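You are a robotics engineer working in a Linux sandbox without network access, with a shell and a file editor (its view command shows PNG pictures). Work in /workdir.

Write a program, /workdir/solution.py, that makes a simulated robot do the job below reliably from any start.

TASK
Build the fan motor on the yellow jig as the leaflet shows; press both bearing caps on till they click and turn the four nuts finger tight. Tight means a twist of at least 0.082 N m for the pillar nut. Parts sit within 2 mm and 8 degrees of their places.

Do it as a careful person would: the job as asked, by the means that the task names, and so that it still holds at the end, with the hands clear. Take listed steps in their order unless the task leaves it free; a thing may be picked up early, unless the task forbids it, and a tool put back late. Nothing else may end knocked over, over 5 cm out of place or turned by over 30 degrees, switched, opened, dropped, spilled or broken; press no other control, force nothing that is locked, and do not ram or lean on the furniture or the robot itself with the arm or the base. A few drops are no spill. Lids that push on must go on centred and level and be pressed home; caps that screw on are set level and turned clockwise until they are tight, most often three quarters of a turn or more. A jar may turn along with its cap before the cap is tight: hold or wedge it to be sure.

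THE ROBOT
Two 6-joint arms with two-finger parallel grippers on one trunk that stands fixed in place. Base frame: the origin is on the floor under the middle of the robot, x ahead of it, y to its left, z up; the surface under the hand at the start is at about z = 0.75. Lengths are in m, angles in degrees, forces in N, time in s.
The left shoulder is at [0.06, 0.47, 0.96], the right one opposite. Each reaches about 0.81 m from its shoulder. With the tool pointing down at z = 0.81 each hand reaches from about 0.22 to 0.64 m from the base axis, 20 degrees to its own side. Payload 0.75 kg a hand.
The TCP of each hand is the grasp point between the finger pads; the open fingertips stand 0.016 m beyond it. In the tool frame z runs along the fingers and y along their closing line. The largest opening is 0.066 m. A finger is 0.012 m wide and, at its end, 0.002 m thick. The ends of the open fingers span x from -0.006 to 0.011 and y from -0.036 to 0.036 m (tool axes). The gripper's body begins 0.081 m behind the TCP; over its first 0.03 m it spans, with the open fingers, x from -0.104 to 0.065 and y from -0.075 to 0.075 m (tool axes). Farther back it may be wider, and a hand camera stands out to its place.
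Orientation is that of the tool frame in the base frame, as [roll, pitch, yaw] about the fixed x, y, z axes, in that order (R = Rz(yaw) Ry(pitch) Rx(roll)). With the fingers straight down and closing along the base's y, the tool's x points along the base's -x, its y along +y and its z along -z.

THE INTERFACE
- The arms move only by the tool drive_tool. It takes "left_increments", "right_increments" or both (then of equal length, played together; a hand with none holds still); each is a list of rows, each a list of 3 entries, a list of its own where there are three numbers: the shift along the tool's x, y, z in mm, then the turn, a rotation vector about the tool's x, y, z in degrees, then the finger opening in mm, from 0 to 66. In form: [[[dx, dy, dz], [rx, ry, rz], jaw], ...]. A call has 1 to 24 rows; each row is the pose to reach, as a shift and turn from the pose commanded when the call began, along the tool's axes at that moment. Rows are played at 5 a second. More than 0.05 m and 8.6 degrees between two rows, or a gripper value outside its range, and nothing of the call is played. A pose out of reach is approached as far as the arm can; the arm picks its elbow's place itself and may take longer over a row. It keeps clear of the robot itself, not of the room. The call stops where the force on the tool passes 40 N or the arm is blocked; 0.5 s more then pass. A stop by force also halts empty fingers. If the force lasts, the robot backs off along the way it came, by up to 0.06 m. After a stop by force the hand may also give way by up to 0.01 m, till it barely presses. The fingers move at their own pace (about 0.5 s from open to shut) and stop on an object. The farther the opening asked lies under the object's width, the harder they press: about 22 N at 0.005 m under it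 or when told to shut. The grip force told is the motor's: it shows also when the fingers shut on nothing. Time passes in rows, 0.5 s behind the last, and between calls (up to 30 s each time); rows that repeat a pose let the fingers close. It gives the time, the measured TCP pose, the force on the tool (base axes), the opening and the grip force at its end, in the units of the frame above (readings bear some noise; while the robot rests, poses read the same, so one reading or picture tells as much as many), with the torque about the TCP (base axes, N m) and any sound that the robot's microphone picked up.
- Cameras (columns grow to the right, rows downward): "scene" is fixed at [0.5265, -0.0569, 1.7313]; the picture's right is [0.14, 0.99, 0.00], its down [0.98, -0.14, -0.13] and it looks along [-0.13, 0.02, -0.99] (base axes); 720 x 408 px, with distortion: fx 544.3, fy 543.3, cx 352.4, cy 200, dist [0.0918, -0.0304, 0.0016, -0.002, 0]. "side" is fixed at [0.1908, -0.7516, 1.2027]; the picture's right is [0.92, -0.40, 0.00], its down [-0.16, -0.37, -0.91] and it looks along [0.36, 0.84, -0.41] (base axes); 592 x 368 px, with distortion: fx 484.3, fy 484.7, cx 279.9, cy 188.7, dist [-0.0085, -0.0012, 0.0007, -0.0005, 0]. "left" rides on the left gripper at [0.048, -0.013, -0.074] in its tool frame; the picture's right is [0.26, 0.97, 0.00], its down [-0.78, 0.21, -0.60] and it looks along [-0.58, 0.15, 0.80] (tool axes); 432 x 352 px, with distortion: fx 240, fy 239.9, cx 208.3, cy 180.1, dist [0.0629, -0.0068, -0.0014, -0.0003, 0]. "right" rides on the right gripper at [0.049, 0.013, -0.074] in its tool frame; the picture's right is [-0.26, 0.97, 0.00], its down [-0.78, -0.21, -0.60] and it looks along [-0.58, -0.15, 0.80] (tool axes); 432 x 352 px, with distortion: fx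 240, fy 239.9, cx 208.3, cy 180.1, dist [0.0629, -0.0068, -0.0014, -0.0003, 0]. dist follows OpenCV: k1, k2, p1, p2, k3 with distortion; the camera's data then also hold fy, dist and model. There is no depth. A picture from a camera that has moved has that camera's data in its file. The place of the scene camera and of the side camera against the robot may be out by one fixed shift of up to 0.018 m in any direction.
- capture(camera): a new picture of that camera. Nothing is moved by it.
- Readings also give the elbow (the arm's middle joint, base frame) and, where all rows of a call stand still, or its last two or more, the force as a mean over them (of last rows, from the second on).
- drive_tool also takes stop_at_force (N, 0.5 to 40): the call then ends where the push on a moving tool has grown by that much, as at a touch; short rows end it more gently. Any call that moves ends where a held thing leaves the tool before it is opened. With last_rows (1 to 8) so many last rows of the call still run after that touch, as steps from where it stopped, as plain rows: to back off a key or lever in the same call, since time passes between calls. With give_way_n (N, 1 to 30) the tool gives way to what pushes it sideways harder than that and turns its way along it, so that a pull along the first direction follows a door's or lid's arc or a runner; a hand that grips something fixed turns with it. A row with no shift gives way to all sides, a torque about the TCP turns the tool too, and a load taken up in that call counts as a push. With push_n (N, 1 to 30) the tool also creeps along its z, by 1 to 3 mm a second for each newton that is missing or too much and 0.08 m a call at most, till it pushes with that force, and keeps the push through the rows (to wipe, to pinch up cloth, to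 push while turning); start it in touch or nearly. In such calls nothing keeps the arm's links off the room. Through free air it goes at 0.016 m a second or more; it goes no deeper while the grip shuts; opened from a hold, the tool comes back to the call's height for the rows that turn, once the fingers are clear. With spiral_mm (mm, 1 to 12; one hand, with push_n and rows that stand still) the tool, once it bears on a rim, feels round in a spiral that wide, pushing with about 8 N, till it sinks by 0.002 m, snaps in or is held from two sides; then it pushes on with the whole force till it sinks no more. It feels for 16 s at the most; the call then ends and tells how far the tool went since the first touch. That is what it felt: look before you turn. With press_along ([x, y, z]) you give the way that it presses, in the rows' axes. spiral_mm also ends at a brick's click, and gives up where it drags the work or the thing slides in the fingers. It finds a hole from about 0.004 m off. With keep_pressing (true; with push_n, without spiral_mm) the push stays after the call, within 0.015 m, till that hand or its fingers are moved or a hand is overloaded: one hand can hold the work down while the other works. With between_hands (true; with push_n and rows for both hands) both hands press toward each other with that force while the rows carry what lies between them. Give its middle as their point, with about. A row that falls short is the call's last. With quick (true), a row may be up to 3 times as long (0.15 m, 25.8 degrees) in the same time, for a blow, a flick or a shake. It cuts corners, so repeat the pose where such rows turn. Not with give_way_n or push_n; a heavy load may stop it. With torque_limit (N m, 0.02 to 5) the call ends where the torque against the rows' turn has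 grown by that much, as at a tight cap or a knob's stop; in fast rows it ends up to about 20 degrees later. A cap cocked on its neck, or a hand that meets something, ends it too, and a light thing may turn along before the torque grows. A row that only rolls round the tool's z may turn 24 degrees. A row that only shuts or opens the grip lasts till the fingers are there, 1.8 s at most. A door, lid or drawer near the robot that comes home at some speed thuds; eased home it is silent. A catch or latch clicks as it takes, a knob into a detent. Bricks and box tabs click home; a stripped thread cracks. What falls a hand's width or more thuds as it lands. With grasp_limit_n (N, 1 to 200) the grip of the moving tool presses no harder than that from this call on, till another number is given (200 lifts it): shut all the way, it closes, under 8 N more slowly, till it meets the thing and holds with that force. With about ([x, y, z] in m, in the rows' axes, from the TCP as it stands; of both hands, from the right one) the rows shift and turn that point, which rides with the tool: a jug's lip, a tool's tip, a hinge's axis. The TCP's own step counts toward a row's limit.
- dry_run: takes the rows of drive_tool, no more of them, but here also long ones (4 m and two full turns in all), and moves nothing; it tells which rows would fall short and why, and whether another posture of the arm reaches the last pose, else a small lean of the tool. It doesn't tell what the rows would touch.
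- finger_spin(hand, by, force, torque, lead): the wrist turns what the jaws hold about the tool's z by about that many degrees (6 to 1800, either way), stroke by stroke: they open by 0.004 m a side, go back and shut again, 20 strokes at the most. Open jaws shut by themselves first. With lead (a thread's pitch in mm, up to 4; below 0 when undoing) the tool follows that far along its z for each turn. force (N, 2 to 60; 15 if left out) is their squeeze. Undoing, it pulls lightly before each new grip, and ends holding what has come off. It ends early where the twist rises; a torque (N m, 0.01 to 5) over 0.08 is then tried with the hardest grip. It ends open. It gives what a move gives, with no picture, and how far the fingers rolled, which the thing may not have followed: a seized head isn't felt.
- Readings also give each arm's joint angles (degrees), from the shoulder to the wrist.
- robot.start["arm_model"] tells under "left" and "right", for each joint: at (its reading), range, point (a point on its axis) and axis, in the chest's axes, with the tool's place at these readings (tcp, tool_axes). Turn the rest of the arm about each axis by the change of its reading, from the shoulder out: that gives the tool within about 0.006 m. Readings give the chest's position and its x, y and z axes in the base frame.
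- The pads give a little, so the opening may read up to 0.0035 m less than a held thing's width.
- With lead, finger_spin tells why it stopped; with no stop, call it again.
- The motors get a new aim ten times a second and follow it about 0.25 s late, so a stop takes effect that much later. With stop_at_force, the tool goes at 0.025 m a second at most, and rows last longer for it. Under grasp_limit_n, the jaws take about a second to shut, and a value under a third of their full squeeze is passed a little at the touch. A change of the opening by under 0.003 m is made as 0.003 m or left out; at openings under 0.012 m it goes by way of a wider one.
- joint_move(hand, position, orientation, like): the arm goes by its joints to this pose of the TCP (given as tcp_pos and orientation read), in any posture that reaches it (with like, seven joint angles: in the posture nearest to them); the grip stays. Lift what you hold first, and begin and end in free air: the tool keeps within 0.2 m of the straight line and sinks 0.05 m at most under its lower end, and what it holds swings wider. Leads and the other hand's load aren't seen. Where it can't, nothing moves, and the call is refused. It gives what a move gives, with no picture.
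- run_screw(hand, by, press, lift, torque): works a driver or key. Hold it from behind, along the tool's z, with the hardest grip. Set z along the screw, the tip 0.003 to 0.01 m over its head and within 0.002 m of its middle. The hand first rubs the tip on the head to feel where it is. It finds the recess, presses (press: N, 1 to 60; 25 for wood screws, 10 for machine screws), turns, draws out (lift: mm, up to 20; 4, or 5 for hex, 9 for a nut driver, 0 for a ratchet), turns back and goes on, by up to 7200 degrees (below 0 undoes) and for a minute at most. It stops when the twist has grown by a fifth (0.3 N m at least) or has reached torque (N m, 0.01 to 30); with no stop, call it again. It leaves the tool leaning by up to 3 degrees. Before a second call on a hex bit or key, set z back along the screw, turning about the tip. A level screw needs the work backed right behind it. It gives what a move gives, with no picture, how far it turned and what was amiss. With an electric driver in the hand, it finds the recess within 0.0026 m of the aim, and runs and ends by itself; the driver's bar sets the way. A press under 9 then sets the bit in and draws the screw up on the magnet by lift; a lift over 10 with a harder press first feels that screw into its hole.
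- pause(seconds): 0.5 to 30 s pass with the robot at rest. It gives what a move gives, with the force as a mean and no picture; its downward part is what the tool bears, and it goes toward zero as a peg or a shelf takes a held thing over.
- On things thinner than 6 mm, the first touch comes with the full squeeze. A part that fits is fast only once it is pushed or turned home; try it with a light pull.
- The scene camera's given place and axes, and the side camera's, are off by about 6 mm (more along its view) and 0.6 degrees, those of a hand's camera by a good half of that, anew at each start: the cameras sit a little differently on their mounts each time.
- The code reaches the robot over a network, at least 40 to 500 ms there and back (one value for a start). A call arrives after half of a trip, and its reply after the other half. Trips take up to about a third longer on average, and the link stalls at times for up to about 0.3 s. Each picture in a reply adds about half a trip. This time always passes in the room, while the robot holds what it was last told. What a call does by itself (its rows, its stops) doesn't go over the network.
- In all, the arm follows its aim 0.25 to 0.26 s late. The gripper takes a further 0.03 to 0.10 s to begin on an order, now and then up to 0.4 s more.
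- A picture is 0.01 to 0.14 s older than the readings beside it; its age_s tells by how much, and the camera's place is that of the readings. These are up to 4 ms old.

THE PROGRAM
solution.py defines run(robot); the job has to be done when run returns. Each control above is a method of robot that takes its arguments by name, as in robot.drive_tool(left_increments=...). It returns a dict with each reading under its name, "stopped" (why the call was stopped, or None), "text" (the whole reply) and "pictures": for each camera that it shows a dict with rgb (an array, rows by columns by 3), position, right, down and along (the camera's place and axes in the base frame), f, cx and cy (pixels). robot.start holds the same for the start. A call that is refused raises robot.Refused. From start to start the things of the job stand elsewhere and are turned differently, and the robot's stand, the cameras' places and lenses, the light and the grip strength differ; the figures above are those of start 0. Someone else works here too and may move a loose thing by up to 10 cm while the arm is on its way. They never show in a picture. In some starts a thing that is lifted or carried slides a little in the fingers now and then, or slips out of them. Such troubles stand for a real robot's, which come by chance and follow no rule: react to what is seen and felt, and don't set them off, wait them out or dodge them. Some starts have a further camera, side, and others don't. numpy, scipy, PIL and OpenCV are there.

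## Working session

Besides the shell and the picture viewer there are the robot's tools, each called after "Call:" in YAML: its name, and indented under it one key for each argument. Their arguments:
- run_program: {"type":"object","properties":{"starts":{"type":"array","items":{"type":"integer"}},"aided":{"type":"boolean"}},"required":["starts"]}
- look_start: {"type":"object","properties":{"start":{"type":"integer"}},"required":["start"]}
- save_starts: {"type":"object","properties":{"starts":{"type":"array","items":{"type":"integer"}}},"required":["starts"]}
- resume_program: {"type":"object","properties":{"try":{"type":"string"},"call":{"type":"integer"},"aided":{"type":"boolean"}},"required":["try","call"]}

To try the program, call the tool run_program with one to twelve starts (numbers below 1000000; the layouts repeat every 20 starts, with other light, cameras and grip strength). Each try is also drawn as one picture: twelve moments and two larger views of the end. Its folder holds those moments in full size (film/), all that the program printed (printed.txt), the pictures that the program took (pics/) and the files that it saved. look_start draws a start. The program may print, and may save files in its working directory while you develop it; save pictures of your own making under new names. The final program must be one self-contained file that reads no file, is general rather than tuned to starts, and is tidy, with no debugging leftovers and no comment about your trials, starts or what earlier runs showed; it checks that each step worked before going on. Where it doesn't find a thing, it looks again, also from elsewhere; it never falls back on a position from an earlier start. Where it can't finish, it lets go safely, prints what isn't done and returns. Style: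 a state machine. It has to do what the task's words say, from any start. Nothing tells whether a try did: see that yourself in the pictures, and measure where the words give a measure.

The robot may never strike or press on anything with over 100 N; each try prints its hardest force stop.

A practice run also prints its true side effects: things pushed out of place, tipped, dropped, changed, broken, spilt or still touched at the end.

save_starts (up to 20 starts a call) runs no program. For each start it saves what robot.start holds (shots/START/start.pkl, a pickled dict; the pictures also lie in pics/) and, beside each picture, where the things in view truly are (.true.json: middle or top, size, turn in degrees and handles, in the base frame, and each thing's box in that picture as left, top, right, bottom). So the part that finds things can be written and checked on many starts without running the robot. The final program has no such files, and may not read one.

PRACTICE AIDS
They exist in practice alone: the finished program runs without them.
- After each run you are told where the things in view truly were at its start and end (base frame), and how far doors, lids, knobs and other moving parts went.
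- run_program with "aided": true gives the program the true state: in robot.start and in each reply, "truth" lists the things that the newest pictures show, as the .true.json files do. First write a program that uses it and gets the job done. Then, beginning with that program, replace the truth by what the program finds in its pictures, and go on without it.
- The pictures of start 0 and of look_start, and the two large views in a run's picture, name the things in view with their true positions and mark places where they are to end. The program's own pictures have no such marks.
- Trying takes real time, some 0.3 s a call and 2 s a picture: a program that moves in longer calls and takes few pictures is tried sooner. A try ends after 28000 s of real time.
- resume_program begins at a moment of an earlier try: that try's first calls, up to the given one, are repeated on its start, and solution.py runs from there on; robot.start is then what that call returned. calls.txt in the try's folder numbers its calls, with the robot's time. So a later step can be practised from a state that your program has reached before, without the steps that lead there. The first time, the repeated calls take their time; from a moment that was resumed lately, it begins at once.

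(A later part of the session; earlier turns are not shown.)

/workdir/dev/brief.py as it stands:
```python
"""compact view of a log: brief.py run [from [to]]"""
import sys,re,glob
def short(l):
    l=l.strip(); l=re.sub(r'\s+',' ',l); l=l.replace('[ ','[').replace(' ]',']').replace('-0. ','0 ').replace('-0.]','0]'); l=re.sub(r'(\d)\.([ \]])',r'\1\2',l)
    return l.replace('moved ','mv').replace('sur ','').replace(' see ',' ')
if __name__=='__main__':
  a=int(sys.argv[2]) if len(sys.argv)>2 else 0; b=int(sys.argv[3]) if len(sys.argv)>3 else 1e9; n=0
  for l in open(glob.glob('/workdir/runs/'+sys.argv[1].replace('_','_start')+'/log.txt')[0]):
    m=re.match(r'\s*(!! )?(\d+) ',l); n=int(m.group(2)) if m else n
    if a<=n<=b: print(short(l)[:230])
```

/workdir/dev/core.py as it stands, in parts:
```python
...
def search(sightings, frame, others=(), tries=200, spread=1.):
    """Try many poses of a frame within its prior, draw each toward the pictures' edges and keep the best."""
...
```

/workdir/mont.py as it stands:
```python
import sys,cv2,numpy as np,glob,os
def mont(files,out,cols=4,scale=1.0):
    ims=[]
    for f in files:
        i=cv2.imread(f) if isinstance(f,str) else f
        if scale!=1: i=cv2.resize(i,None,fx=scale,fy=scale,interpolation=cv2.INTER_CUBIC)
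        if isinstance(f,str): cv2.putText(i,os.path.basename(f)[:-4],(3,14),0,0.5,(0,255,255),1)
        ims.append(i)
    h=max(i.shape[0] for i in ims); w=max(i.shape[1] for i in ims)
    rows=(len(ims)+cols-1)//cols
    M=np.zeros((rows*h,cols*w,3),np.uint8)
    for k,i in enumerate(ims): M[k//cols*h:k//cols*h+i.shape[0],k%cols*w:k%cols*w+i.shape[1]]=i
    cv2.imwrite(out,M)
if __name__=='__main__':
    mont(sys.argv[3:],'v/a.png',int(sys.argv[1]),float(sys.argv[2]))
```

Call:
run_program:
  starts: [122,123,124,125,126,127,128,129,130,131]

```text
start 122: the program ran to its end; ended at 2590 s after 1533 calls; force stops 0; side effects: none; picture: runs/051_start122/film.png
truly, at the start (base frame, m): rear end bell middle [0.475, 0.075, 0.768], turned -90.0 degrees; front end bell middle [0.475, -0.195, 0.769], turned -90.0 degrees; stator middle [0.585, 0.075, 0.778], turned -90.0 degrees; armature middle [0.595, 0.165, 0.825], turned -90.0 degrees; nylon spacer middle [0.595, 0.215, 0.764], turned -90.0 degrees; shaft bush middle [0.455, 0.155, 0.763], turned -90.0 degrees; felt ring middle [0.455, 0.208, 0.762], turned -90.0 degrees; shaft bush middle [0.455, -0.275, 0.763], turned -90.0 degrees; felt ring middle [0.455, -0.328, 0.762], turned -90.0 degrees; fibre washer middle [0.57, -0.175, 0.769], turned -90.0 degrees; fibre washer middle [0.57, -0.223, 0.769], turned -90.0 degrees; fibre washer middle [0.57, -0.271, 0.769], turned -90.0 degrees; fibre washer middle [0.57, -0.319, 0.769], turned -90.0 degrees; bearing cap middle [0.515, 0.175, 0.764], turned -90.0 degrees; bearing cap middle [0.515, -0.295, 0.764], turned -90.0 degrees; pillar nut middle [0.62, -0.175, 0.769], turned -90.0 degrees
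truly, at the end (base frame, m): rear end bell middle [0.526, -0.052, 0.792], turned -84.0 degrees; front end bell middle [0.526, -0.052, 0.833], turned -84.0 degrees; stator middle [0.526, -0.052, 0.812], turned -84.0 degrees; armature middle [0.527, -0.052, 0.833], turned -95.0 degrees; nylon spacer middle [0.528, -0.052, 0.83], turned -77.0 degrees; shaft bush middle [0.527, -0.052, 0.791], turned -70.0 degrees; felt ring middle [0.527, -0.052, 0.792], turned -60.0 degrees; shaft bush middle [0.527, -0.052, 0.847], turned -34.0 degrees; felt ring middle [0.527, -0.052, 0.848], turned -15.0 degrees; fibre washer middle [0.506, -0.076, 0.843], turned -70.0 degrees; fibre washer middle [0.502, -0.031, 0.843], turned -102.0 degrees; fibre washer middle [0.551, -0.071, 0.843], turned -20.0 degrees; fibre washer middle [0.546, -0.027, 0.843], turned -22.0 degrees; bearing cap middle [0.526, -0.052, 0.793], turned -60.0 degrees; bearing cap middle [0.526, -0.052, 0.848], turned -23.0 degrees; pillar nut middle [0.506, -0.076, 0.854], turned -99.0 degrees
tighten, step 17: the nut is not tight
tighten, step 19: the nut is not tight
not done: nothing
END 1533 2590.2 done 19

start 123: the program ran to its end; ended at 2651 s after 1228 calls; force stops 0; side effects: none; picture: runs/051_start123/film.png
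truly, at the start (base frame, m): rear end bell middle [0.475, 0.075, 0.768], turned -90.0 degrees; front end bell middle [0.475, -0.195, 0.769], turned -90.0 degrees; stator middle [0.585, 0.075, 0.778], turned -90.0 degrees; armature middle [0.595, 0.165, 0.825], turned -90.0 degrees; nylon spacer middle [0.595, 0.215, 0.764], turned -90.0 degrees; shaft bush middle [0.455, 0.155, 0.763], turned -90.0 degrees; felt ring middle [0.455, 0.208, 0.762], turned -90.0 degrees; shaft bush middle [0.455, -0.275, 0.763], turned -90.0 degrees; felt ring middle [0.455, -0.328, 0.762], turned -90.0 degrees; fibre washer middle [0.57, -0.175, 0.769], turned -90.0 degrees; fibre washer middle [0.57, -0.223, 0.769], turned -90.0 degrees; fibre washer middle [0.57, -0.271, 0.769], turned -90.0 degrees; fibre washer middle [0.57, -0.319, 0.769], turned -90.0 degrees; bearing cap middle [0.515, 0.175, 0.764], turned -90.0 degrees; bearing cap middle [0.515, -0.295, 0.764], turned -90.0 degrees; pillar nut middle [0.62, -0.175, 0.769], turned -90.0 degrees
truly, at the end (base frame, m): rear end bell middle [0.516, -0.066, 0.792], turned -93.0 degrees; front end bell middle [0.516, -0.066, 0.833], turned -93.0 degrees; stator middle [0.516, -0.066, 0.812], turned -93.0 degrees; armature middle [0.516, -0.066, 0.833], turned -124.0 degrees; nylon spacer middle [0.516, -0.065, 0.83], turned -78.0 degrees; shaft bush middle [0.516, -0.066, 0.847], turned -120.0 degrees; felt ring middle [0.515, -0.066, 0.848], turned -117.0 degrees; fibre washer middle [0.494, -0.087, 0.843], turned -78.0 degrees; fibre washer middle [0.496, -0.043, 0.843], turned -116.0 degrees; fibre washer middle [0.538, -0.089, 0.843], turned -50.0 degrees; fibre washer middle [0.539, -0.045, 0.843], turned -102.0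 degrees; bearing cap middle [0.516, -0.066, 0.793], turned -67.0 degrees; bearing cap middle [0.516, -0.066, 0.848], turned -109.0 degrees; pillar nut middle [0.493, -0.087, 0.854], turned -32.0 degrees; pillar nut middle [0.495, -0.042, 0.854], turned -93.0 degrees; pillar nut middle [0.538, -0.089, 0.854], turned -30.0 degrees
fit, step 19: the nut does not go on
fit, step 19: the nut does not go on
fit, step 19: the nut does not go on
fit, step 19: the nut does not go on
not done: nothing
END 1228 2650.6 done 19

start 124: the program ran to its end; ended at 2262 s after 1117 calls; force stops 0; side effects: none; picture: runs/051_start124/film.png
truly, at the start (base frame, m): rear end bell middle [0.475, 0.075, 0.768], turned -90.0 degrees; front end bell middle [0.475, -0.195, 0.769], turned -90.0 degrees; stator middle [0.585, 0.075, 0.778], turned -90.0 degrees; armature middle [0.595, 0.165, 0.825], turned -90.0 degrees; nylon spacer middle [0.595, 0.215, 0.764], turned -90.0 degrees; shaft bush middle [0.455, 0.155, 0.763], turned -90.0 degrees; felt ring middle [0.455, 0.208, 0.762], turned -90.0 degrees; shaft bush middle [0.455, -0.275, 0.763], turned -90.0 degrees; felt ring middle [0.455, -0.328, 0.762], turned -90.0 degrees; fibre washer middle [0.57, -0.175, 0.769], turned -90.0 degrees; fibre washer middle [0.57, -0.223, 0.769], turned -90.0 degrees; fibre washer middle [0.57, -0.271, 0.769], turned -90.0 degrees; fibre washer middle [0.57, -0.319, 0.769], turned -90.0 degrees; bearing cap middle [0.515, 0.175, 0.764], turned -90.0 degrees; bearing cap middle [0.515, -0.295, 0.764], turned -90.0 degrees; pillar nut middle [0.62, -0.175, 0.769], turned -90.0 degrees
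truly, at the end (base frame, m): rear end bell middle [0.52, -0.06, 0.792], turned -91.0 degrees; front end bell middle [0.52, -0.061, 0.833], turned -91.0 degrees; stator middle [0.52, -0.06, 0.812], turned -91.0 degrees; armature middle [0.52, -0.06, 0.833], turned -122.0 degrees; nylon spacer middle [0.52, -0.06, 0.83], turned -72.0 degrees; shaft bush middle [0.52, -0.06, 0.791], turned -75.0 degrees; felt ring middle [0.519, -0.06, 0.792], turned -151.0 degrees; shaft bush middle [0.52, -0.061, 0.847], turned -119.0 degrees; felt ring middle [0.519, -0.061, 0.848], turned -118.0 degrees; fibre washer middle [0.498, -0.082, 0.843], turned -75.0 degrees; fibre washer middle [0.543, -0.084, 0.843], turned -38.0 degrees; fibre washer middle [0.543, -0.04, 0.843], turned -100.0 degrees; bearing cap middle [0.52, -0.06, 0.793], turned -137.0 degrees; bearing cap middle [0.52, -0.061, 0.849], turned -108.0 degrees; pillar nut middle [0.497, -0.083, 0.854], turned -32.0 degrees; pillar nut middle [0.498, -0.038, 0.854], turned -149.0 degrees
not done: nothing
END 1117 2261.7 done 19

start 125: the program ran to its end; ended at 2053 s after 1028 calls; force stops 0; side effects: none; picture: runs/051_start125/film.png
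truly, at the start (base frame, m): rear end bell middle [0.475, 0.075, 0.768], turned -90.0 degrees; front end bell middle [0.475, -0.195, 0.769], turned -90.0 degrees; stator middle [0.585, 0.075, 0.778], turned -90.0 degrees; armature middle [0.595, 0.165, 0.825], turned -90.0 degrees; nylon spacer middle [0.595, 0.215, 0.764], turned -90.0 degrees; shaft bush middle [0.455, 0.155, 0.763], turned -90.0 degrees; felt ring middle [0.455, 0.208, 0.762], turned -90.0 degrees; shaft bush middle [0.455, -0.275, 0.763], turned -90.0 degrees; felt ring middle [0.455, -0.328, 0.762], turned -90.0 degrees; fibre washer middle [0.57, -0.175, 0.769], turned -90.0 degrees; fibre washer middle [0.57, -0.223, 0.769], turned -90.0 degrees; fibre washer middle [0.57, -0.271, 0.769], turned -90.0 degrees; fibre washer middle [0.57, -0.319, 0.769], turned -90.0 degrees; bearing cap middle [0.515, 0.175, 0.764], turned -90.0 degrees; bearing cap middle [0.515, -0.295, 0.764], turned -90.0 degrees; pillar nut middle [0.62, -0.175, 0.769], turned -90.0 degrees
truly, at the end (base frame, m): rear end bell middle [0.521, -0.06, 0.792], turned -90.0 degrees; front end bell middle [0.522, -0.059, 0.833], turned -90.0 degrees; stator middle [0.522, -0.06, 0.812], turned -90.0 degrees; armature middle [0.522, -0.06, 0.833], turned -121.0 degrees; nylon spacer middle [0.521, -0.06, 0.83], turned -80.0 degrees; shaft bush middle [0.522, -0.06, 0.791], turned -90.0 degrees; felt ring middle [0.521, -0.06, 0.792], turned -60.0 degrees; shaft bush middle [0.522, -0.06, 0.847], turned -40.0 degrees; felt ring middle [0.522, -0.059, 0.848], turned -28.0 degrees; fibre washer middle [0.499, -0.082, 0.843], turned -81.0 degrees; fibre washer middle [0.543, -0.082, 0.843], turned -37.0 degrees; fibre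 washer middle [0.543, -0.038, 0.843], turned -29.0 degrees; bearing cap middle [0.521, -0.06, 0.793], turned -69.0 degrees; bearing cap middle [0.522, -0.059, 0.848], turned -35.0 degrees; pillar nut middle [0.499, -0.082, 0.854], turned -39.0 degrees; pillar nut middle [0.499, -0.037, 0.854], turned -88.0 degrees
not done: nothing
END 1028 2053.2 done 19

start 126: the program ran to its end; ended at 2822 s after 1530 calls; force stops 0; side effects: none; picture: runs/051_start126/film.png
truly, at the start (base frame, m): rear end bell middle [0.475, 0.075, 0.768], turned -90.0 degrees; front end bell middle [0.475, -0.195, 0.769], turned -90.0 degrees; stator middle [0.585, 0.075, 0.778], turned -90.0 degrees; armature middle [0.595, 0.165, 0.825], turned -90.0 degrees; nylon spacer middle [0.595, 0.215, 0.764], turned -90.0 degrees; shaft bush middle [0.455, 0.155, 0.763], turned -90.0 degrees; felt ring middle [0.455, 0.208, 0.762], turned -90.0 degrees; shaft bush middle [0.455, -0.275, 0.763], turned -90.0 degrees; felt ring middle [0.455, -0.328, 0.762], turned -90.0 degrees; fibre washer middle [0.57, -0.175, 0.769], turned -90.0 degrees; fibre washer middle [0.57, -0.223, 0.769], turned -90.0 degrees; fibre washer middle [0.57, -0.271, 0.769], turned -90.0 degrees; fibre washer middle [0.57, -0.319, 0.769], turned -90.0 degrees; bearing cap middle [0.515, 0.175, 0.764], turned -90.0 degrees; bearing cap middle [0.515, -0.295, 0.764], turned -90.0 degrees; pillar nut middle [0.62, -0.175, 0.769], turned -90.0 degrees
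truly, at the end (base frame, m): rear end bell middle [0.524, -0.051, 0.792], turned -82.0 degrees; front end bell middle [0.524, -0.051, 0.833], turned -82.0 degrees; stator middle [0.524, -0.051, 0.812], turned -82.0 degrees; armature middle [0.524, -0.052, 0.833], turned -111.0 degrees; nylon spacer middle [0.525, -0.052, 0.83], turned -69.0 degrees; shaft bush middle [0.524, -0.051, 0.791], turned -51.0 degrees; felt ring middle [0.524, -0.052, 0.792], turned -57.0 degrees; shaft bush middle [0.524, -0.051, 0.847], turned -114.0 degrees; felt ring middle [0.523, -0.051, 0.848], turned -18.0 degrees; fibre washer middle [0.506, -0.077, 0.843], turned -74.0 degrees; fibre washer middle [0.499, -0.033, 0.843], turned -104.0 degrees; fibre washer middle [0.549, -0.07, 0.843], turned -25.0 degrees; fibre washer middle [0.543, -0.026, 0.843], turned -19.0 degrees; bearing cap middle [0.524, -0.051, 0.793], turned -132.0 degrees; bearing cap middle [0.524, -0.051, 0.848], turned -101.0 degrees; pillar nut middle [0.505, -0.077, 0.854], turned -36.0 degrees
tighten, step 16: the nut does not run down
tighten, step 18: the nut does not run down
not done: nothing
END 1530 2821.6 done 19

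start 127: the program ran to its end; ended at 2625 s after 1097 calls; force stops 0; side effects: none; picture: runs/051_start127/film.png
truly, at the start (base frame, m): rear end bell middle [0.475, 0.075, 0.768], turned -90.0 degrees; front end bell middle [0.475, -0.195, 0.769], turned -90.0 degrees; stator middle [0.585, 0.075, 0.778], turned -90.0 degrees; armature middle [0.595, 0.165, 0.825], turned -90.0 degrees; nylon spacer middle [0.595, 0.215, 0.764], turned -90.0 degrees; shaft bush middle [0.455, 0.155, 0.763], turned -90.0 degrees; felt ring middle [0.455, 0.208, 0.762], turned -90.0 degrees; shaft bush middle [0.455, -0.275, 0.763], turned -90.0 degrees; felt ring middle [0.455, -0.328, 0.762], turned -90.0 degrees; fibre washer middle [0.57, -0.175, 0.769], turned -90.0 degrees; fibre washer middle [0.57, -0.223, 0.769], turned -90.0 degrees; fibre washer middle [0.57, -0.271, 0.769], turned -90.0 degrees; fibre washer middle [0.57, -0.319, 0.769], turned -90.0 degrees; bearing cap middle [0.515, 0.175, 0.764], turned -90.0 degrees; bearing cap middle [0.515, -0.295, 0.764], turned -90.0 degrees; pillar nut middle [0.62, -0.175, 0.769], turned -90.0 degrees
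truly, at the end (base frame, m): rear end bell middle [0.522, -0.06, 0.792], turned -91.0 degrees; front end bell middle [0.522, -0.06, 0.833], turned -91.0 degrees; stator middle [0.522, -0.059, 0.812], turned -91.0 degrees; armature middle [0.523, -0.06, 0.833], turned -96.0 degrees; nylon spacer middle [0.523, -0.06, 0.83], turned -79.0 degrees; shaft bush middle [0.523, -0.06, 0.791], turned -67.0 degrees; felt ring middle [0.523, -0.06, 0.792], turned -69.0 degrees; shaft bush middle [0.523, -0.06, 0.847], turned -121.0 degrees; felt ring middle [0.523, -0.06, 0.848], turned -37.0 degrees; fibre washer middle [0.5, -0.037, 0.843], turned -105.0 degrees; fibre washer middle [0.543, -0.082, 0.843], turned -42.0 degrees; fibre washer middle [0.545, -0.038, 0.843], turned -27.0 degrees; bearing cap middle [0.522, -0.06, 0.793], turned -69.0 degrees; bearing cap middle [0.523, -0.059, 0.85], turned -104.0 degrees; pillar nut middle [0.499, -0.082, 0.854], turned -36.0 degrees; pillar nut middle [0.5, -0.037, 0.854], turned -147.0 degrees
not done: nothing
END 1097 2624.4 done 19

start 128: the program ran to its end; ended at 2487 s after 1178 calls; force stops 0; side effects: none; picture: runs/051_start128/film.png
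truly, at the start (base frame, m): rear end bell middle [0.475, 0.075, 0.768], turned -90.0 degrees; front end bell middle [0.475, -0.195, 0.769], turned -90.0 degrees; stator middle [0.585, 0.075, 0.778], turned -90.0 degrees; armature middle [0.595, 0.165, 0.825], turned -90.0 degrees; nylon spacer middle [0.595, 0.215, 0.764], turned -90.0 degrees; shaft bush middle [0.455, 0.155, 0.763], turned -90.0 degrees; felt ring middle [0.455, 0.208, 0.762], turned -90.0 degrees; shaft bush middle [0.455, -0.275, 0.763], turned -90.0 degrees; felt ring middle [0.455, -0.328, 0.762], turned -90.0 degrees; fibre washer middle [0.57, -0.175, 0.769], turned -90.0 degrees; fibre washer middle [0.57, -0.223, 0.769], turned -90.0 degrees; fibre washer middle [0.57, -0.271, 0.769], turned -90.0 degrees; fibre washer middle [0.57, -0.319, 0.769], turned -90.0 degrees; bearing cap middle [0.515, 0.175, 0.764], turned -90.0 degrees; bearing cap middle [0.515, -0.295, 0.764], turned -90.0 degrees; pillar nut middle [0.62, -0.175, 0.769], turned -90.0 degrees
truly, at the end (base frame, m): rear end bell middle [0.523, -0.061, 0.792], turned -88.0 degrees; front end bell middle [0.523, -0.061, 0.833], turned -88.0 degrees; stator middle [0.523, -0.061, 0.812], turned -88.0 degrees; armature middle [0.524, -0.061, 0.833], turned -156.0 degrees; nylon spacer middle [0.523, -0.061, 0.83], turned -73.0 degrees; shaft bush middle [0.523, -0.061, 0.791], turned -52.0 degrees; felt ring middle [0.523, -0.061, 0.792], turned -58.0 degrees; shaft bush middle [0.523, -0.061, 0.847], turned -88.0 degrees; felt ring middle [0.523, -0.061, 0.848], turned -114.0 degrees; fibre washer middle [0.502, -0.084, 0.843], turned -79.0 degrees; fibre washer middle [0.546, -0.083, 0.843], turned -40.0 degrees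; bearing cap middle [0.523, -0.061, 0.793], turned -60.0 degrees; bearing cap middle [0.523, -0.061, 0.848], turned -33.0 degrees; pillar nut middle [0.501, -0.084, 0.854], turned -86.0 degrees; pillar nut middle [0.5, -0.039, 0.854], turned -134.0 degrees; pillar nut middle [0.546, -0.083, 0.854], turned -82.0 degrees
fit, step 1: the right arm stopped short: stopped in row 5 (right hand): the held thing left the tool; the commanded pose is now the measured one
check, step 1: the rear bell is not seated
pick, step 1: the rear bell is not where it was
a bush has been moved
pick, step 9: the bush is not where it was
not done: nothing
END 1178 2487.3 done 19

start 129: the program ran to its end; ended at 1589 s after 828 calls; force stops 0; side effects: none; picture: runs/051_start129/film.png
truly, at the start (base frame, m): rear end bell middle [0.475, 0.075, 0.768], turned -90.0 degrees; front end bell middle [0.475, -0.195, 0.769], turned -90.0 degrees; stator middle [0.585, 0.075, 0.778], turned -90.0 degrees; armature middle [0.595, 0.165, 0.825], turned -90.0 degrees; nylon spacer middle [0.595, 0.215, 0.764], turned -90.0 degrees; shaft bush middle [0.455, 0.155, 0.763], turned -90.0 degrees; felt ring middle [0.455, 0.208, 0.762], turned -90.0 degrees; shaft bush middle [0.455, -0.275, 0.763], turned -90.0 degrees; felt ring middle [0.455, -0.328, 0.762], turned -90.0 degrees; fibre washer middle [0.57, -0.175, 0.769], turned -90.0 degrees; fibre washer middle [0.57, -0.223, 0.769], turned -90.0 degrees; fibre washer middle [0.57, -0.271, 0.769], turned -90.0 degrees; fibre washer middle [0.57, -0.319, 0.769], turned -90.0 degrees; bearing cap middle [0.515, 0.175, 0.764], turned -90.0 degrees; bearing cap middle [0.515, -0.295, 0.764], turned -90.0 degrees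; pillar nut middle [0.62, -0.175, 0.769], turned -90.0 degrees
truly, at the end (base frame, m): rear end bell middle [0.521, -0.06, 0.792], turned -91.0 degrees; front end bell middle [0.521, -0.059, 0.833], turned -91.0 degrees; stator middle [0.521, -0.059, 0.812], turned -91.0 degrees; armature middle [0.521, -0.059, 0.833], turned -95.0 degrees; nylon spacer middle [0.521, -0.06, 0.83], turned -78.0 degrees; shaft bush middle [0.521, -0.06, 0.791], turned -73.0 degrees; felt ring middle [0.521, -0.06, 0.792], turned -68.0 degrees; shaft bush middle [0.521, -0.059, 0.847], turned -22.0 degrees; felt ring middle [0.521, -0.06, 0.848], turned -33.0 degrees; fibre washer middle [0.498, -0.081, 0.843], turned -78.0 degrees; fibre washer middle [0.499, -0.038, 0.843], turned -106.0 degrees; fibre washer middle [0.543, -0.082, 0.843], turned -53.0 degrees; bearing cap middle [0.521, -0.06, 0.793], turned -69.0 degrees; bearing cap middle [0.521, -0.059, 0.849], turned -35.0 degrees; pillar nut middle [0.62, -0.175, 0.769], turned -90.0 degrees; pillar nut middle [0.62, -0.223, 0.769], turned -90.0 degrees
fit, step 17: the right arm stopped short: None
fit, step 17: the right arm stopped short: None
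fit, step 17: the right arm stopped short: None
fit, step 17: the right arm stopped short: None
fit, step 17: the right arm stopped short: None
fit, step 17: the right arm stopped short: None
fit, step 17: the right arm stopped short: None
fit, step 17: the right arm stopped short: None
not done: nut, nut, nut
END 828 1589.0 done 16

start 130: the program ran to its end; ended at 2343 s after 1255 calls; force stops 0; side effects: none; picture: runs/051_start130/film.png
truly, at the start (base frame, m): rear end bell middle [0.475, 0.075, 0.768], turned -90.0 degrees; front end bell middle [0.475, -0.195, 0.769], turned -90.0 degrees; stator middle [0.585, 0.075, 0.778], turned -90.0 degrees; armature middle [0.595, 0.165, 0.825], turned -90.0 degrees; nylon spacer middle [0.595, 0.215, 0.764], turned -90.0 degrees; shaft bush middle [0.455, 0.155, 0.763], turned -90.0 degrees; felt ring middle [0.455, 0.208, 0.762], turned -90.0 degrees; shaft bush middle [0.455, -0.275, 0.763], turned -90.0 degrees; felt ring middle [0.455, -0.328, 0.762], turned -90.0 degrees; fibre washer middle [0.57, -0.175, 0.769], turned -90.0 degrees; fibre washer middle [0.57, -0.223, 0.769], turned -90.0 degrees; fibre washer middle [0.57, -0.271, 0.769], turned -90.0 degrees; fibre washer middle [0.57, -0.319, 0.769], turned -90.0 degrees; bearing cap middle [0.515, 0.175, 0.764], turned -90.0 degrees; bearing cap middle [0.515, -0.295, 0.764], turned -90.0 degrees; pillar nut middle [0.62, -0.175, 0.769], turned -90.0 degrees
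truly, at the end (base frame, m): rear end bell middle [0.521, -0.061, 0.792], turned -91.0 degrees; front end bell middle [0.521, -0.06, 0.833], turned -91.0 degrees; stator middle [0.521, -0.06, 0.812], turned -91.0 degrees; armature middle [0.521, -0.06, 0.833], turned -122.0 degrees; nylon spacer middle [0.521, -0.06, 0.83], turned -72.0 degrees; shaft bush middle [0.521, -0.06, 0.791], turned -139.0 degrees; felt ring middle [0.521, -0.06, 0.792], turned -60.0 degrees; shaft bush middle [0.521, -0.06, 0.847], turned -115.0 degrees; felt ring middle [0.522, -0.06, 0.848], turned -114.0 degrees; fibre washer middle [0.543, -0.083, 0.843], turned -54.0 degrees; bearing cap middle [0.521, -0.061, 0.793], turned -61.0 degrees; bearing cap middle [0.521, -0.06, 0.848], turned -93.0 degrees; pillar nut middle [0.499, -0.037, 0.854], turned -150.0 degrees; pillar nut middle [0.543, -0.083, 0.854], turned -97.0 degrees; pillar nut middle [0.549, -0.067, 0.848], turned -16.0 degrees; pillar nut middle [0.544, -0.038, 0.854], turned -74.0 degrees
pick, step 8: the front bell is not where it was
tighten, step 17: the nut is not seen on its rod
check, step 17: the nut is not seen on its rod
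find, step 19: no nut is to be seen
find, step 19: no nut is to be seen
find, step 19: no nut is to be seen
find, step 19: no nut is to be seen
find, step 19: no nut is to be seen
find, step 19: no nut is to be seen
find, step 19: no nut is to be seen
find, step 19: no nut is to be seen
not done: nut
END 1255 2342.8 done 18

start 131: the program ran to its end; ended at 2401 s after 1165 calls; force stops 0; side effects: none; picture: runs/051_start131/film.png
truly, at the start (base frame, m): rear end bell middle [0.475, 0.075, 0.768], turned -90.0 degrees; front end bell middle [0.475, -0.195, 0.769], turned -90.0 degrees; stator middle [0.585, 0.075, 0.778], turned -90.0 degrees; armature middle [0.595, 0.165, 0.825], turned -90.0 degrees; nylon spacer middle [0.595, 0.215, 0.764], turned -90.0 degrees; shaft bush middle [0.455, 0.155, 0.763], turned -90.0 degrees; felt ring middle [0.455, 0.208, 0.762], turned -90.0 degrees; shaft bush middle [0.455, -0.275, 0.763], turned -90.0 degrees; felt ring middle [0.455, -0.328, 0.762], turned -90.0 degrees; fibre washer middle [0.57, -0.175, 0.769], turned -90.0 degrees; fibre washer middle [0.57, -0.223, 0.769], turned -90.0 degrees; fibre washer middle [0.57, -0.271, 0.769], turned -90.0 degrees; fibre washer middle [0.57, -0.319, 0.769], turned -90.0 degrees; bearing cap middle [0.515, 0.175, 0.764], turned -90.0 degrees; bearing cap middle [0.515, -0.295, 0.764], turned -90.0 degrees; pillar nut middle [0.62, -0.175, 0.769], turned -90.0 degrees
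truly, at the end (base frame, m): rear end bell middle [0.521, -0.06, 0.792], turned -91.0 degrees; front end bell middle [0.522, -0.06, 0.833], turned -91.0 degrees; stator middle [0.521, -0.06, 0.812], turned -91.0 degrees; armature middle [0.521, -0.06, 0.833], turned -100.0 degrees; nylon spacer middle [0.522, -0.061, 0.83], turned -81.0 degrees; shaft bush middle [0.521, -0.06, 0.791], turned -70.0 degrees; felt ring middle [0.521, -0.06, 0.792], turned -61.0 degrees; shaft bush middle [0.522, -0.06, 0.847], turned -121.0 degrees; felt ring middle [0.522, -0.061, 0.848], turned -37.0 degrees; fibre washer middle [0.499, -0.082, 0.843], turned -81.0 degrees; fibre washer middle [0.499, -0.037, 0.843], turned -104.0 degrees; fibre washer middle [0.544, -0.038, 0.843], turned -86.0 degrees; bearing cap middle [0.521, -0.06, 0.793], turned -69.0 degrees; bearing cap middle [0.522, -0.06, 0.849], turned -39.0 degrees; pillar nut middle [0.498, -0.082, 0.854], turned -25.0 degrees; pillar nut middle [0.499, -0.037, 0.854], turned -72.0 degrees
pick, step 1: the rear bell is not where it was
not done: nothing
END 1165 2400.6 done 19
```

```bash
cd /workdir; grep -n "step 17" runs/051_start129/log.txt | head -3; python3 dev/brief.py 051_129 | grep -n "CHOOSE 16" | head -1; python3 dev/brief.py 051_129 | awk '/CHOOSE 16/{f=1} f' | head -30 | cut -c1-190; tail -n +745 runs/051_start129/trace.txt | head -0; awk '$1>=775 && $1<=800' runs/051_start129/trace.txt | cut -c1-170
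```

```text
370:>>> fit, step 17: the right arm stopped short: None
376:>>> fit, step 17: the right arm stopped short: None
382:>>> fit, step 17: the right arm stopped short: None
360:713 t=1303 CHOOSE 16 nut
713 t=1303 CHOOSE 16 nut
plan 0.33 right [626.12 -274.47 757.03] 25 38 93 None
713 t=1303 PICK 16 nut
715 r 0.62/581 [-0.1 0.7 -0.9] 0.5 | nut 0.49 0.50 260 mv[-0.8 1.3 0] [0 0 -4] at [99.8 -207.9 1.8] [0 0 34]
718 settle r 3 [0.03 -0.06 -0.01]
721 r 0.61/691 [0.2 0.4 0.6] 0.1 | nut 0.42 0.52 248 mv[0.3 0.1 0.2] [0 -1 0] at [99.8 -207.9 32.9] [0 -1 34]
722 r 0.66/690 [0.1 0 0.1] 0.0 | nut 0.54 0.51 247 mv[0.7 0.3 -3.6] [2 -9 0] at [98.3 -208.6 36.8] [1 -9 33]
722 t=1316 FIT 16 nut
726 l 0.61/1685 [0.9 -0.3 -0.3] 0.1 r 0.74/1850 [1.3 -2.1 6.6] 1.8 | nut 0.42 0.38 374 mv[0.1 0.1 0.6] [0 1 1] at [14.1 -31.3 96] [-1 2 93]
!! 728 drive_tool None ["right hand out of reach, approached as far as the arm can: row 19 (row 19: the arm would meet the robot's body; short by 0.005 m and 0.0 degrees)"]
>>> fit, step 17: the right arm stopped short: None
729 t=1336 RECOVER 16 nut
729 t=1336 FIT 16 nut
733 l 0.59/1743 [-0.1 0 -0.1] 0.0 r 0.53/1907 [2.8 0.2 -6.9] 0.5 | nut 0.33 0.30 388 mv[-0.3 0.1 0.5] [0 0 0] at [13.2 -26.9 99.4] [1 2 91]
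735 l 0.65/1745 [0.1 -0.1 0] 0.0 r 0.77/1911 [0.5 1.9 -2.8] 0.9 | nut 0.78 0.32 379 mv[-2.8 -0.6 5.5] [4 1 16] at [13.6 -21.6 92.3] [0 4 75]
!! 737 drive_tool None ["right hand out of reach, approached as far as the arm can: row 19 (row 19: the arm would meet the robot's body; short by 0.004 m and 0.0 degrees)"]
>>> fit, step 17: the right arm stopped short: None
738 t=1355 RECOVER 16 nut
738 t=1355 FIT 16 nut
742 l 0.60/1756 [0 0 -0.1] 0.0 r 0.72/1890 [-4.1 -2.8 -1] 0.9 | nut 0.34 0.23 348 mv[0.3 -0.1 -0.3] [0 -4 0] at [15.4 -25 117.4] [2 0 76]
744 l 0.65/1762 [0 0 0] 0.0 r 0.78/1852 [-0.2 0 0] 0.0 | nut 0.77 0.17 316 mv[-2.6 0.2 0.9] [-4 -12 -16] at [14.7 -22.1 116.5] [9 -6 92]
!! 747 drive_tool None ["right hand out of reach, approached as far as the arm can: row 18 (row 18: the arm would meet the robot's body; short by 0.035 m and 1.0 degrees)"]
>>> fit, step 17: the right arm stopped short: None
748 t=1375 RECOVER 16 nut
748 t=1375 FIT 16 nut
753 l 0.85/97 [-0.2 0 -0.1] 0.1 r 0.75/1929 [5.5 5.8 -0.1] 0.6 | nut 0.69 0.21 165 mv[-0.6 0 0.3] [0 -2 -1] at [8.8 -27.7 108] [1 -1 92]
!! 756 drive_tool None ["right hand out of reach, approached as far as the arm can: row 16 (row 16: the arm would meet the robot's body; short by 0.014 m and 0.0 degrees)"]
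>>> fit, step 17: the right arm stopped short: None
757 t=1398 RECOVER 16 nut
757 t=1398 FIT 16 nut
775 joint_move REFUSED it found no way there; nothing moved
776 drive r 24 1454.9 [ 208.6 -360.7  795.5] [34.8, -3.2, 0.0, 156.4, 3.4, 25.0, -61.7] [3.2, 1.4, -2.5] -0.02 0.0112
777 joint r 0 1456.0 [ 208.6 -360.7  795.6] [34.8, -3.2, 0.0, 156.4, 3.4, 24.9, -61.7] [2.7, 0.5, -1.3] -0.04 0.0112
778 drive l 20 1461.2 [530.6 -20.8 887.7] [35.5, 57.4, 0.0, 43.5, 49.3, 56.2, -80.1] [0.0, 0.1, 0.7] -0.1 0.0659
779 drive l 21 1466.4 [398.7 258.  933.6] [34.0, -0.8, 0.0, 119.7, -6.6, 37.1, 1.0] [3.4, -2.2, 0.5] 0.06 0.0659
780 drive r 24 1472.1 [ 455.  -161.8  973. ] [35.2, 28.4, 0.0, 66.2, 6.9, 83.6, -59.5] [-4.1, -3.6, -1.6] -0.03 0.0112
781 drive r 11 1475.4 [528.1 -99.8 898.9] [35.2, 64.8, 0.0, 13.4, 9.4, 100.1, -58.5] [-0.3, -0.6, 1.4] 0.01 0.0112
784 drive r 4 1478.9 [ 526.5 -101.6  882.8] [35.2, 64.2, 0.0, 17.5, 9.3, 98.0, -59.0] [5.5, 4.8, -0.1] 0.02 0.0112
785 joint_move REFUSED it found no way there; nothing moved
786 drive r 24 1483.5 [ 209.8 -360.8  795.8] [34.6, -3.3, 0.0, 156.4, 3.2, 24.7, -61.9] [2.8, 1.9, -2.1] -0.01 0.0112
787 joint r 0 1484.6 [ 209.7 -360.8  795.7] [34.6, -3.3, 0.0, 156.5, 3.2, 24.6, -61.9] [1.0, 1.8, -1.0] -0.03 0.0112
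788 drive l 20 1489.8 [531.5 -20.6 888.6] [35.5, 57.5, 0.0, 43.2, 49.1, 56.2, -79.8] [0.6, -0.1, 0.7] -0.08 0.0659
789 drive l 21 1495.0 [399.6 257.9 934.3] [33.8, -0.7, 0.0, 119.5, -6.2, 37.3, 0.5] [3.1, -1.7, -0.5] -0.02 0.0659
790 drive r 24 1500.7 [ 456.9 -162.   972.4] [35.2, 28.9, 0.0, 65.5, 6.6, 84.0, -59.9] [-3.9, -3.1, -2.1] -0.01 0.0112
791 drive r 11 1503.8 [ 528.4 -101.2  901.4] [35.2, 64.6, 0.0, 13.2, 9.1, 100.5, -58.5] [-1.4, -1.2, 0.3] 0.02 0.0112
794 drive r 4 1507.1 [ 526.6 -104.7  879.2] [35.0, 65.5, 0.0, 15.6, 9.1, 99.4, -59.5] [3.5, 3.3, -2.0] -0.01 0.0112
795 joint r 0 1509.4 [ 445.7 -127.9  900.6] [34.7, 32.4, 0.0, 75.4, 19.3, 68.8, -6.1] [3.4, 1.5, -1.9] 0.08 0.0112
796 joint r 0 1512.1 [533.  -98.3 906.4] [35.3, 64.0, 0.0, 13.3, 8.7, 99.0, -59.0] [-0.1, 0.1, 0.7] 0.0 0.0112
797 joint r 0 1515.0 [ 418.5 -152.5  886.7] [34.6, 26.7, 0.0, 87.7, 19.1, 62.7, -7.7] [0.5, 1.0, -1.7] 0.05 0.0112
798 joint r 0 1517.9 [532.8 -99.7 900.1] [35.2, 64.8, 0.0, 12.9, 8.8, 99.3, -59.0] [-1.1, -0.3, 0.1] -0.02 0.0112
799 joint r 0 1520.8 [ 405.5 -163.9  885.2] [34.8, 23.1, 0.0, 93.9, 18.6, 58.9, -8.0] [4.2, 3.3, -1.9] 0.02 0.0112
800 joint r 0 1523.7 [ 531.6 -101.   895.1] [35.1, 65.2, 0.0, 13.3, 9.0, 99.5, -58.8] [-1.7, -0.9, 0.2] -0.01 0.0112
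```

```bash
cd /workdir && python3 dev/brief.py 051_130 | awk '/CHOOSE 16/{f=1} f' | head -42 | cut -c1-190
```

```text
660 t=1075 CHOOSE 16 nut
plan 0.35 right [614.39 -270.52 757] 25 2 94 None
660 t=1075 PICK 16 nut
662 r 0.76/650 [-0.7 0.2 -0.4] 0.1 | nut 0.88 0.42 267 mv[-0.7 0.5 0.1] [0 0 -2] at [94.9 -212.6 1.9] [0 0 0]
665 settle r 3 [0.14 0.15 0.23]
668 r 0.78/577 [0.1 -0.1 0.1] 0.0 | nut 0.90 0.52 200 mv[0.1 0 -0.3] [0 -1 0] at [94.6 -213.3 31.6] [0 -1 -1]
668 t=1086 FIT 16 nut
673 l 0.77/1247 [1.2 -0.1 -0.2] 0.2 r 0.65/1877 [1.1 -0.4 0.1] 0.1 | nut 0.79 0.27 332 mv[-0.2 -0.1 1] [0 1 0] at [22.1 -23.1 111.6] [-1 1 94]
679 settle r 6 [-0.32 0.2 -0.79]
681 l 0.78/1294 [0 -0.1 0] 0.1 r 0.65/1854 [0 0.2 -0.1] 0.0 | nut 0.77 0.24 349 mv[0 0 -0.3] [0 -1 1] at [21.4 -23.5 97.4] [0 1 92]
682 sink 8.4 [0.31 0.06 -5.5] F [1.9 1.3 3.6]
682 t=1106 TIGHTEN 16 nut
682 release at 91.9 low 89 [1.9 1.3 3.6]
685 r 0.65/1817 [0 0.1 0.2] 0.1
688 settle r 3 [0.3 -0.02 -0.48]
690 r 0.57/1747 [0 0 -0.1] 0.0 | jig 0.82 0.20 176 mv[0.1 0.5 0] [0 0 0] at [0 0 0] [0 0 -2]
690 nut height 91.81 36 [0.84 0.1 297.7] jig [518.85 -56.85] -1.8
!! 691 drive_tool stopped in row 5 (right hand): the held thing left the tool; the commanded pose is now the measured one []
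!! 694 drive_tool stopped in row 8 (right hand): the held thing left the tool; the commanded pose is now the measured one []
702 r 0.63/1723 [0 0 -0.1] 0.0 | jig 0.87 0.19 176 mv[-0.1 -0.1 0] [0 0 0] at [0 0 0] [0 0 -2]
>>> tighten, step 17: the nut is not seen on its rod
702 t=1148 RECOVER 16 nut
705 t=1153 CHECK 16 nut
707 r 0.67/1462 [0 0 0.2] 0.1 | jig 0.85 0.21 146 mv[0 0 0] [0 0 0] at [0 0 0] [0 0 -2]
>>> check, step 17: the nut is not seen on its rod
707 t=1154 RECOVER 16 nut
708 t=1156 CHOOSE 16 nut
708 t=1156 FIND 16 nut
712 l 0.80/750 [-0.1 0.7 -0.1] 0.2 r 0.76/714 [-0.2 0.4 0.1] 0.1
716 l 0.87/706 [-0.7 0.5 0.4] 0.2 r 0.76/769 [0.2 -0.3 0.2] 0.1
720 l 0.71/1377 [0 0.2 0.2] 0.1 r 0.75/1479 [-0.4 0.3 0.1] 0.1
724 l 0.73/421 [0.3 0.1 0] 0.1 r 0.76/527 [-0.1 0.1 0] 0.2
728 l 0.84/1332 [-0.3 0 0.2] 0.2 r 0.73/1377 [0 0.3 0.3] 0.0
732 l 0.76/130 [-0.1 0 -0.1] 0.1 r 0.64/290 [0 -0.4 -0.3] 0.2
736 l 0.85/927 [0.1 -0.1 0.2] 0.0 r 0.76/903 [0 0.3 0] 0.1
740 l 0.00/0 [0 0 0] 0.0 r 0.67/132 [0 0.1 0] 0.0
map [518.81 -56.97 755.2] -1.9 [534.1 -55.15 755.2] [112.13 304.97] missing ['nut'] [('nut', 616, -174), ('nut', 615, -222)]
740 t=1220 CHOOSE 16 nut
plan 0.35 right [614.8 -222.34 757] 25 54 94 None
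740 t=1220 PICK 16 nut
742 r 0.81/355 [0.2 1.7 -2.1] 0.4 | nut 0.81 0.44 265 mv[-0.6 0.7 0] [0 0 4] at [95.4 -164.6 1.8] [0 0 -2]
745 settle r 3 [0.4 -0.16 0.48]
```

```bash
cd /workdir && cat > dev/nuts.py <<'EOF'
import glob,re,sys
for f in sorted(sum([glob.glob('runs/%s*/log.txt'%r) for r in sys.argv[1:]],[])):
    print(f.split('/')[1]); out=''; on=False
    for l in open(f):
        m=re.match(r'(\d+) t=\d+ (\w+) (\d+) nut',l)
        if m:
            on=True
            if m.group(2)=='CHOOSE': print(out) if out else 0; out=' %s@%s'%(m.group(3),m.group(1))
            if m.group(2)=='RECOVER': out+=' REC'
        if not on: continue
        m=re.search(r'release at ([\d.]+)',l)
        if m: out+=' rel'+m.group(1)+':'
        m=re.search(r'nut height ([\d.]+)',l)
        if m: out+=' %.1f'%(float(m.group(1))-80)
        if 'wiggled' in l: out+=' wg'
        if 'left the tool' in l and '!!' in l: out+='!'
        m=re.search(r'wrench (\w).*(True|False)',l)
        if m: out+=' '+m.group(2)[0]
    print(out)
EOF
python3 dev/nuts.py 051
```

```text
051_start122
 15@563 wg rel91.4: 11.2!!!! 11.0!!!! 10.7!! 10.0! 9.4!!!! 8.7!! 8.0!! 7.2 F 7.0 F 6.8 F 6.6 F 6.5 F 6.4 F 6.4 T 6.3 T 6.4
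 16@782 rel92.4: 11.3!!!! 10.8!! 10.2!!!!!! 9.9!! 9.4!!!! 9.1! 8.4! 7.7 F 7.6 F 7.4 F 7.3 F 7.1 F 7.0 F 6.9 F 6.7 F 6.6 REC 6.5 6.6 6.5 F 6.5 T 6.4 T 6.5
 17@1082 rel91.4: 11.2!!! 10.6!!!! 10.1!! 9.5!!! 9.1!! 8.5!! 8.0 7.3!! 6.8! 6.3! 6.3 T 6.3 T 6.3
 18@1255 rel91.3: 11.2!!! 11.3!!! 10.9!! 10.5 9.8 9.0! 8.5 7.7 F 7.5 F 7.6 F 7.4 F 7.3 F 7.1 F 7.0 F 6.8 F 6.7 REC 6.6 6.7!!! 6.6 F 6.4 F 6.4 T 6.4 T 6.4
051_start123
 15@569 rel91.2: 11.9 11.5 10.8 10.0 9.3 8.2 7.6 7.7 F 7.5 T 7.4 T 7.3
 16@691 rel91.8: 11.9 11.3 10.5 9.6 8.9 8.0 7.1! 7.1 T 7.1 T 7.1
 17@807 rel91.3: 12.8 11.9 11.2 10.4 9.5 8.7 7.9!! 7.9 T 7.7 F 7.7 F 7.8! F 7.7! F 7.6 F 7.6 T 7.8
 18@981 wg wg wg REC wg wg wg REC wg wg wg REC wg wg wg REC wg rel92.5: 12.2 11.3 10.4 9.6 8.9 8.1 7.3 7.1 T 7.2 T 7.2
051_start124
 15@598 rel92.2: 11.8 10.9 10.0 9.2 8.5 7.8 6.9 6.8 F 6.9 T 6.9 T 6.9
 16@720 rel91.9: 11.8 11.1 10.3 9.7 8.8 8.0 7.2 7.4 T 7.2 T 7.2
 17@826 rel91.8: 12.4 11.6 10.8 10.2 9.2! 8.6! 7.9!!! 7.4!!!! 7.4 T 7.4! F 7.4! F 7.3! F 7.3! F 7.3! F 7.3 T 7.5
 18@999 rel91.9: 12.1 11.3 10.5 9.6 8.8 8.1 7.3! 7.2 T 7.3 T 7.3
051_start125
 15@534 rel91.3: 11.6!! 11.0! 10.3 9.5 8.7 8.0 7.4 7.1 6.9 F 7.0 T 7.0 T 6.9
 16@666 rel91.7: 11.7 10.9 10.2 9.4 8.6 7.9 7.1! 7.1 T 7.1 T 7.1
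 17@790 rel91.8: 12.2 11.4 10.6 9.7 9.0 8.2 7.3 7.4 T 7.3 T 7.2
 18@898 rel92.1: 12.0 11.1 10.3 9.5 8.8 7.9 7.1 7.0 T 7.0 T 7.1
051_start126
 15@622 rel91.1: 11.5!!!! 11.4!!!! 10.9!!! 10.4!!!!!! 10.3!!!!!! 10.2 F 10.2 F 10.3 F 10.0 F 10.1 F 9.9 F 9.8 F 9.7 F 9.6 REC 9.5 9.4!! 9.0 8.2! 7.4!! 6.9 7.0 F 7.0 T 6.9 T 6.9
 16@951 rel91.5: 11.8 10.8 10.0 9.2! 8.5 7.6! 6.9!!! 6.6 6.6 T 6.6 T 6.6
 17@1079 rel91.6: 12.1!!!! 11.9 11.1!!! 10.5!!!!!! 10.5!!!!!! 10.4 F 10.4 F 10.2 F 10.1 F 10.0 F 9.8 F 9.7 F 9.6 F 9.4 REC 10.0 9.4 8.6 7.8! 7.2!!! 7.1 T 7.1! F 7.1 F 7.2 T 7.1
 18@1401 rel91.8: 11.5! 11.0 10.2 9.4 8.6 7.7 6.9 6.6 6.7 T 6.7 T 6.6
051_start127
 15@560 rel91.1: 11.2 10.6 9.8 8.9 8.2! 7.5 6.8 6.5 6.4 F 6.5 F 6.4 T 6.4 T 6.3
 16@707 rel91.4: 11.7 10.9 10.2 9.4 8.6 7.6 7.0 7.0 F 6.9 T 6.9 T 7.0
 17@837 rel90.7: 11.4!! 10.9 10.2 9.2 8.5 7.7 6.7!! 6.7 T 6.7! F 6.6 T 6.7
 18@968 rel91.8: 12.0! 11.5 10.7 9.8 9.0 8.1 7.3 7.0 6.9 T 7.0 T 7.0
051_start128
 15@611 rel91.5: 12.0 11.1!! 10.2 9.5 8.7! 8.0 7.1 7.0 F 7.0 T 7.0 T 7.0
 16@744 rel91.7: 12.0!!!!! 11.6! 11.0 10.3 9.5 8.7 7.9 7.3!! 7.6 T 7.7 T 7.7
 17@907 rel91.7: 12.3! 11.7 10.8 10.0 9.2 8.3 7.5 7.4 F 7.4! F 7.4 T 7.3 T 7.4
 18@1053 wg rel92.4: 12.6! 12.0 11.1 10.3 9.5 8.7 7.8 7.5 7.5 T 7.5 T 7.4
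051_start129
 15@576 rel91.5: 11.5 10.9 10.1 9.3 8.5 7.7 6.8! 6.8 F 6.7 F 6.8 T 6.7 T 6.7
 16@713 REC REC REC REC REC REC REC
051_start130
 15@531 rel92.0: 11.9 11.1 10.3 9.4 8.5 7.8 6.8 6.8 F 6.8 T 6.8 T 6.8
 16@660 rel91.9: 11.8!! REC REC
 16@708
 16@740 wg rel92.4: 12.1 11.2 10.4 9.6 8.8 8.0 7.2! 7.2 T 7.2 T 7.2
 17@868 rel91.2: 12.2!! 11.7 11.0 10.4 9.5 8.8 8.1! 7.7 7.7 T 7.6 T 7.8
 18@997 REC REC REC REC REC REC REC
051_start131
 15@551 rel90.8: 11.4!! 10.8! 10.2 9.5! 8.8 8.0 7.2 6.6 6.5 F 6.7 T 6.7 T 6.7
 16@688 rel91.1: 11.5! 10.8!! 10.3!! 9.8!! 9.3! 8.7! 7.8!! 7.2!! 6.7 6.7 T 6.7 T 6.7
 17@849 rel91.2: 11.4!!! 11.0!!! 10.7! 10.0!!! 9.5! 8.8! 8.3!! 7.5!! 7.0!! 6.5 6.6 T 6.5 T 6.5
 18@1022 rel91.4: 11.3! 10.7! 10.0! 9.4 8.6! 7.9! 7.2! 6.8! 6.4 6.4 T 6.4 T 6.5
```

```bash
cd /workdir && grep -l crack runs/051*/log.txt; awk '$1>=682 && $1<=702' runs/051_start130/trace.txt | cut -c1-170; ls runs/051_start130/see | awk '$1>="0673" && $1<="0708"' | tr '\n' ' '; python3 mont.py 2 0.8 runs/051_start130/see/0690.jpg runs/051_start130/see/0702.jpg
```

```text
682 drive r 3 1106.0 [542.9 -87.9 876.1] [31.6, 55.9, 0.0, 37.8, 21.6, 77.8, -66.2] [1.9, 1.3, 3.6] 0.04 0.011
683 drive r 2 1107.6 [542.7 -87.5 876. ] [31.6, 55.9, 0.0, 37.8, 21.8, 77.8, -66.3] [3.0, 1.8, -0.1] 0.03 0.0202
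684 drive r 9 1110.3 [542.8 -89.6 897.1] [28.3, 53.2, 0.0, 42.1, 32.9, 76.6, -77.2] [11.3, 5.2, -0.8] 0.11 0.0202
686 drive r 4 1112.0 [544.  -89.9 885.8] [28.1, 54.1, 0.0, 42.7, 33.5, 75.5, -78.5] [2.1, 0.7, 1.7] 0.11 0.0202
687 joint r 0 1112.8 [543.  -90.5 879.7] [28.5, 54.3, 0.0, 43.0, 32.2, 75.3, -78.1] [3.5, 1.6, 0.9] 0.06 0.0202
688 joint r 0 1113.7 [543.2 -90.  874.6] [28.2, 54.6, 0.0, 43.9, 33.7, 74.4, -79.4] [2.6, 0.8, 1.5] 0.07 0.0202
689 joint r 0 1114.4 [543.3 -90.5 873.6] [28.1, 54.6, 0.0, 44.1, 33.9, 74.2, -79.5] [2.1, 1.0, 1.9] 0.08 0.0202
691 drive r 22 1117.0 [541.1 -89.7 870.7] [29.6, 47.2, 0.0, 58.8, 32.6, 59.6, -69.2] [4.6, 1.5, 1.8] 0.04 0.011
692 joint r 0 1117.8 [541.1 -89.6 870.7] [29.6, 47.2, 0.0, 58.7, 32.6, 59.7, -69.2] [-0.9, -0.3, -1.8] -0.09 0.011
693 drive r 5 1119.6 [543.8 -90.7 874.4] [28.1, 54.6, 0.0, 44.0, 33.9, 74.3, -79.0] [-8.9, -4.5, 0.6] -0.03 0.0202
694 drive r 22 1122.3 [538.4 -85.8 876.5] [32.7, 40.5, 0.0, 70.3, 27.6, 44.3, -50.3] [0.3, 0.4, 0.7] -0.01 0.011
695 joint r 0 1123.1 [538.3 -85.9 876.4] [32.7, 40.5, 0.0, 70.3, 27.5, 44.3, -50.3] [-1.8, -1.5, -1.1] -0.07 0.011
696 drive r 8 1125.5 [542.5 -91.1 874.4] [28.1, 54.4, 0.0, 44.5, 33.8, 74.2, -79.4] [-8.6, -5.4, -0.3] -0.03 0.0202
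697 drive r 22 1130.7 [542.9 -90.5 873. ] [28.2, 54.5, 0.0, 44.4, 33.8, 74.1, -79.1] [-8.1, -4.1, 0.1] -0.05 0.0202
698 drive r 22 1136.2 [543.2 -89.9 873.3] [28.2, 54.9, 0.0, 43.6, 33.7, 74.5, -79.0] [-6.5, -3.1, -0.1] -0.04 0.0202
699 drive r 22 1141.6 [542.3 -90.4 873.9] [28.1, 54.6, 0.0, 44.2, 33.9, 74.4, -79.3] [-8.2, -4.3, -0.2] -0.03 0.0202
700 drive r 22 1147.2 [543.1 -89.4 874.3] [28.2, 54.5, 0.0, 44.2, 33.8, 74.1, -79.3] [-8.6, -4.6, -0.2] -0.08 0.0202
701 joint r 0 1148.0 [543.3 -89.6 874.2] [28.2, 54.5, 0.0, 44.2, 34.0, 74.1, -79.5] [-8.7, -4.0, -0.7] -0.12 0.0202
0673.jpg 0681.jpg 0685.jpg 0690.jpg 0702.jpg 0707.jpg 
```

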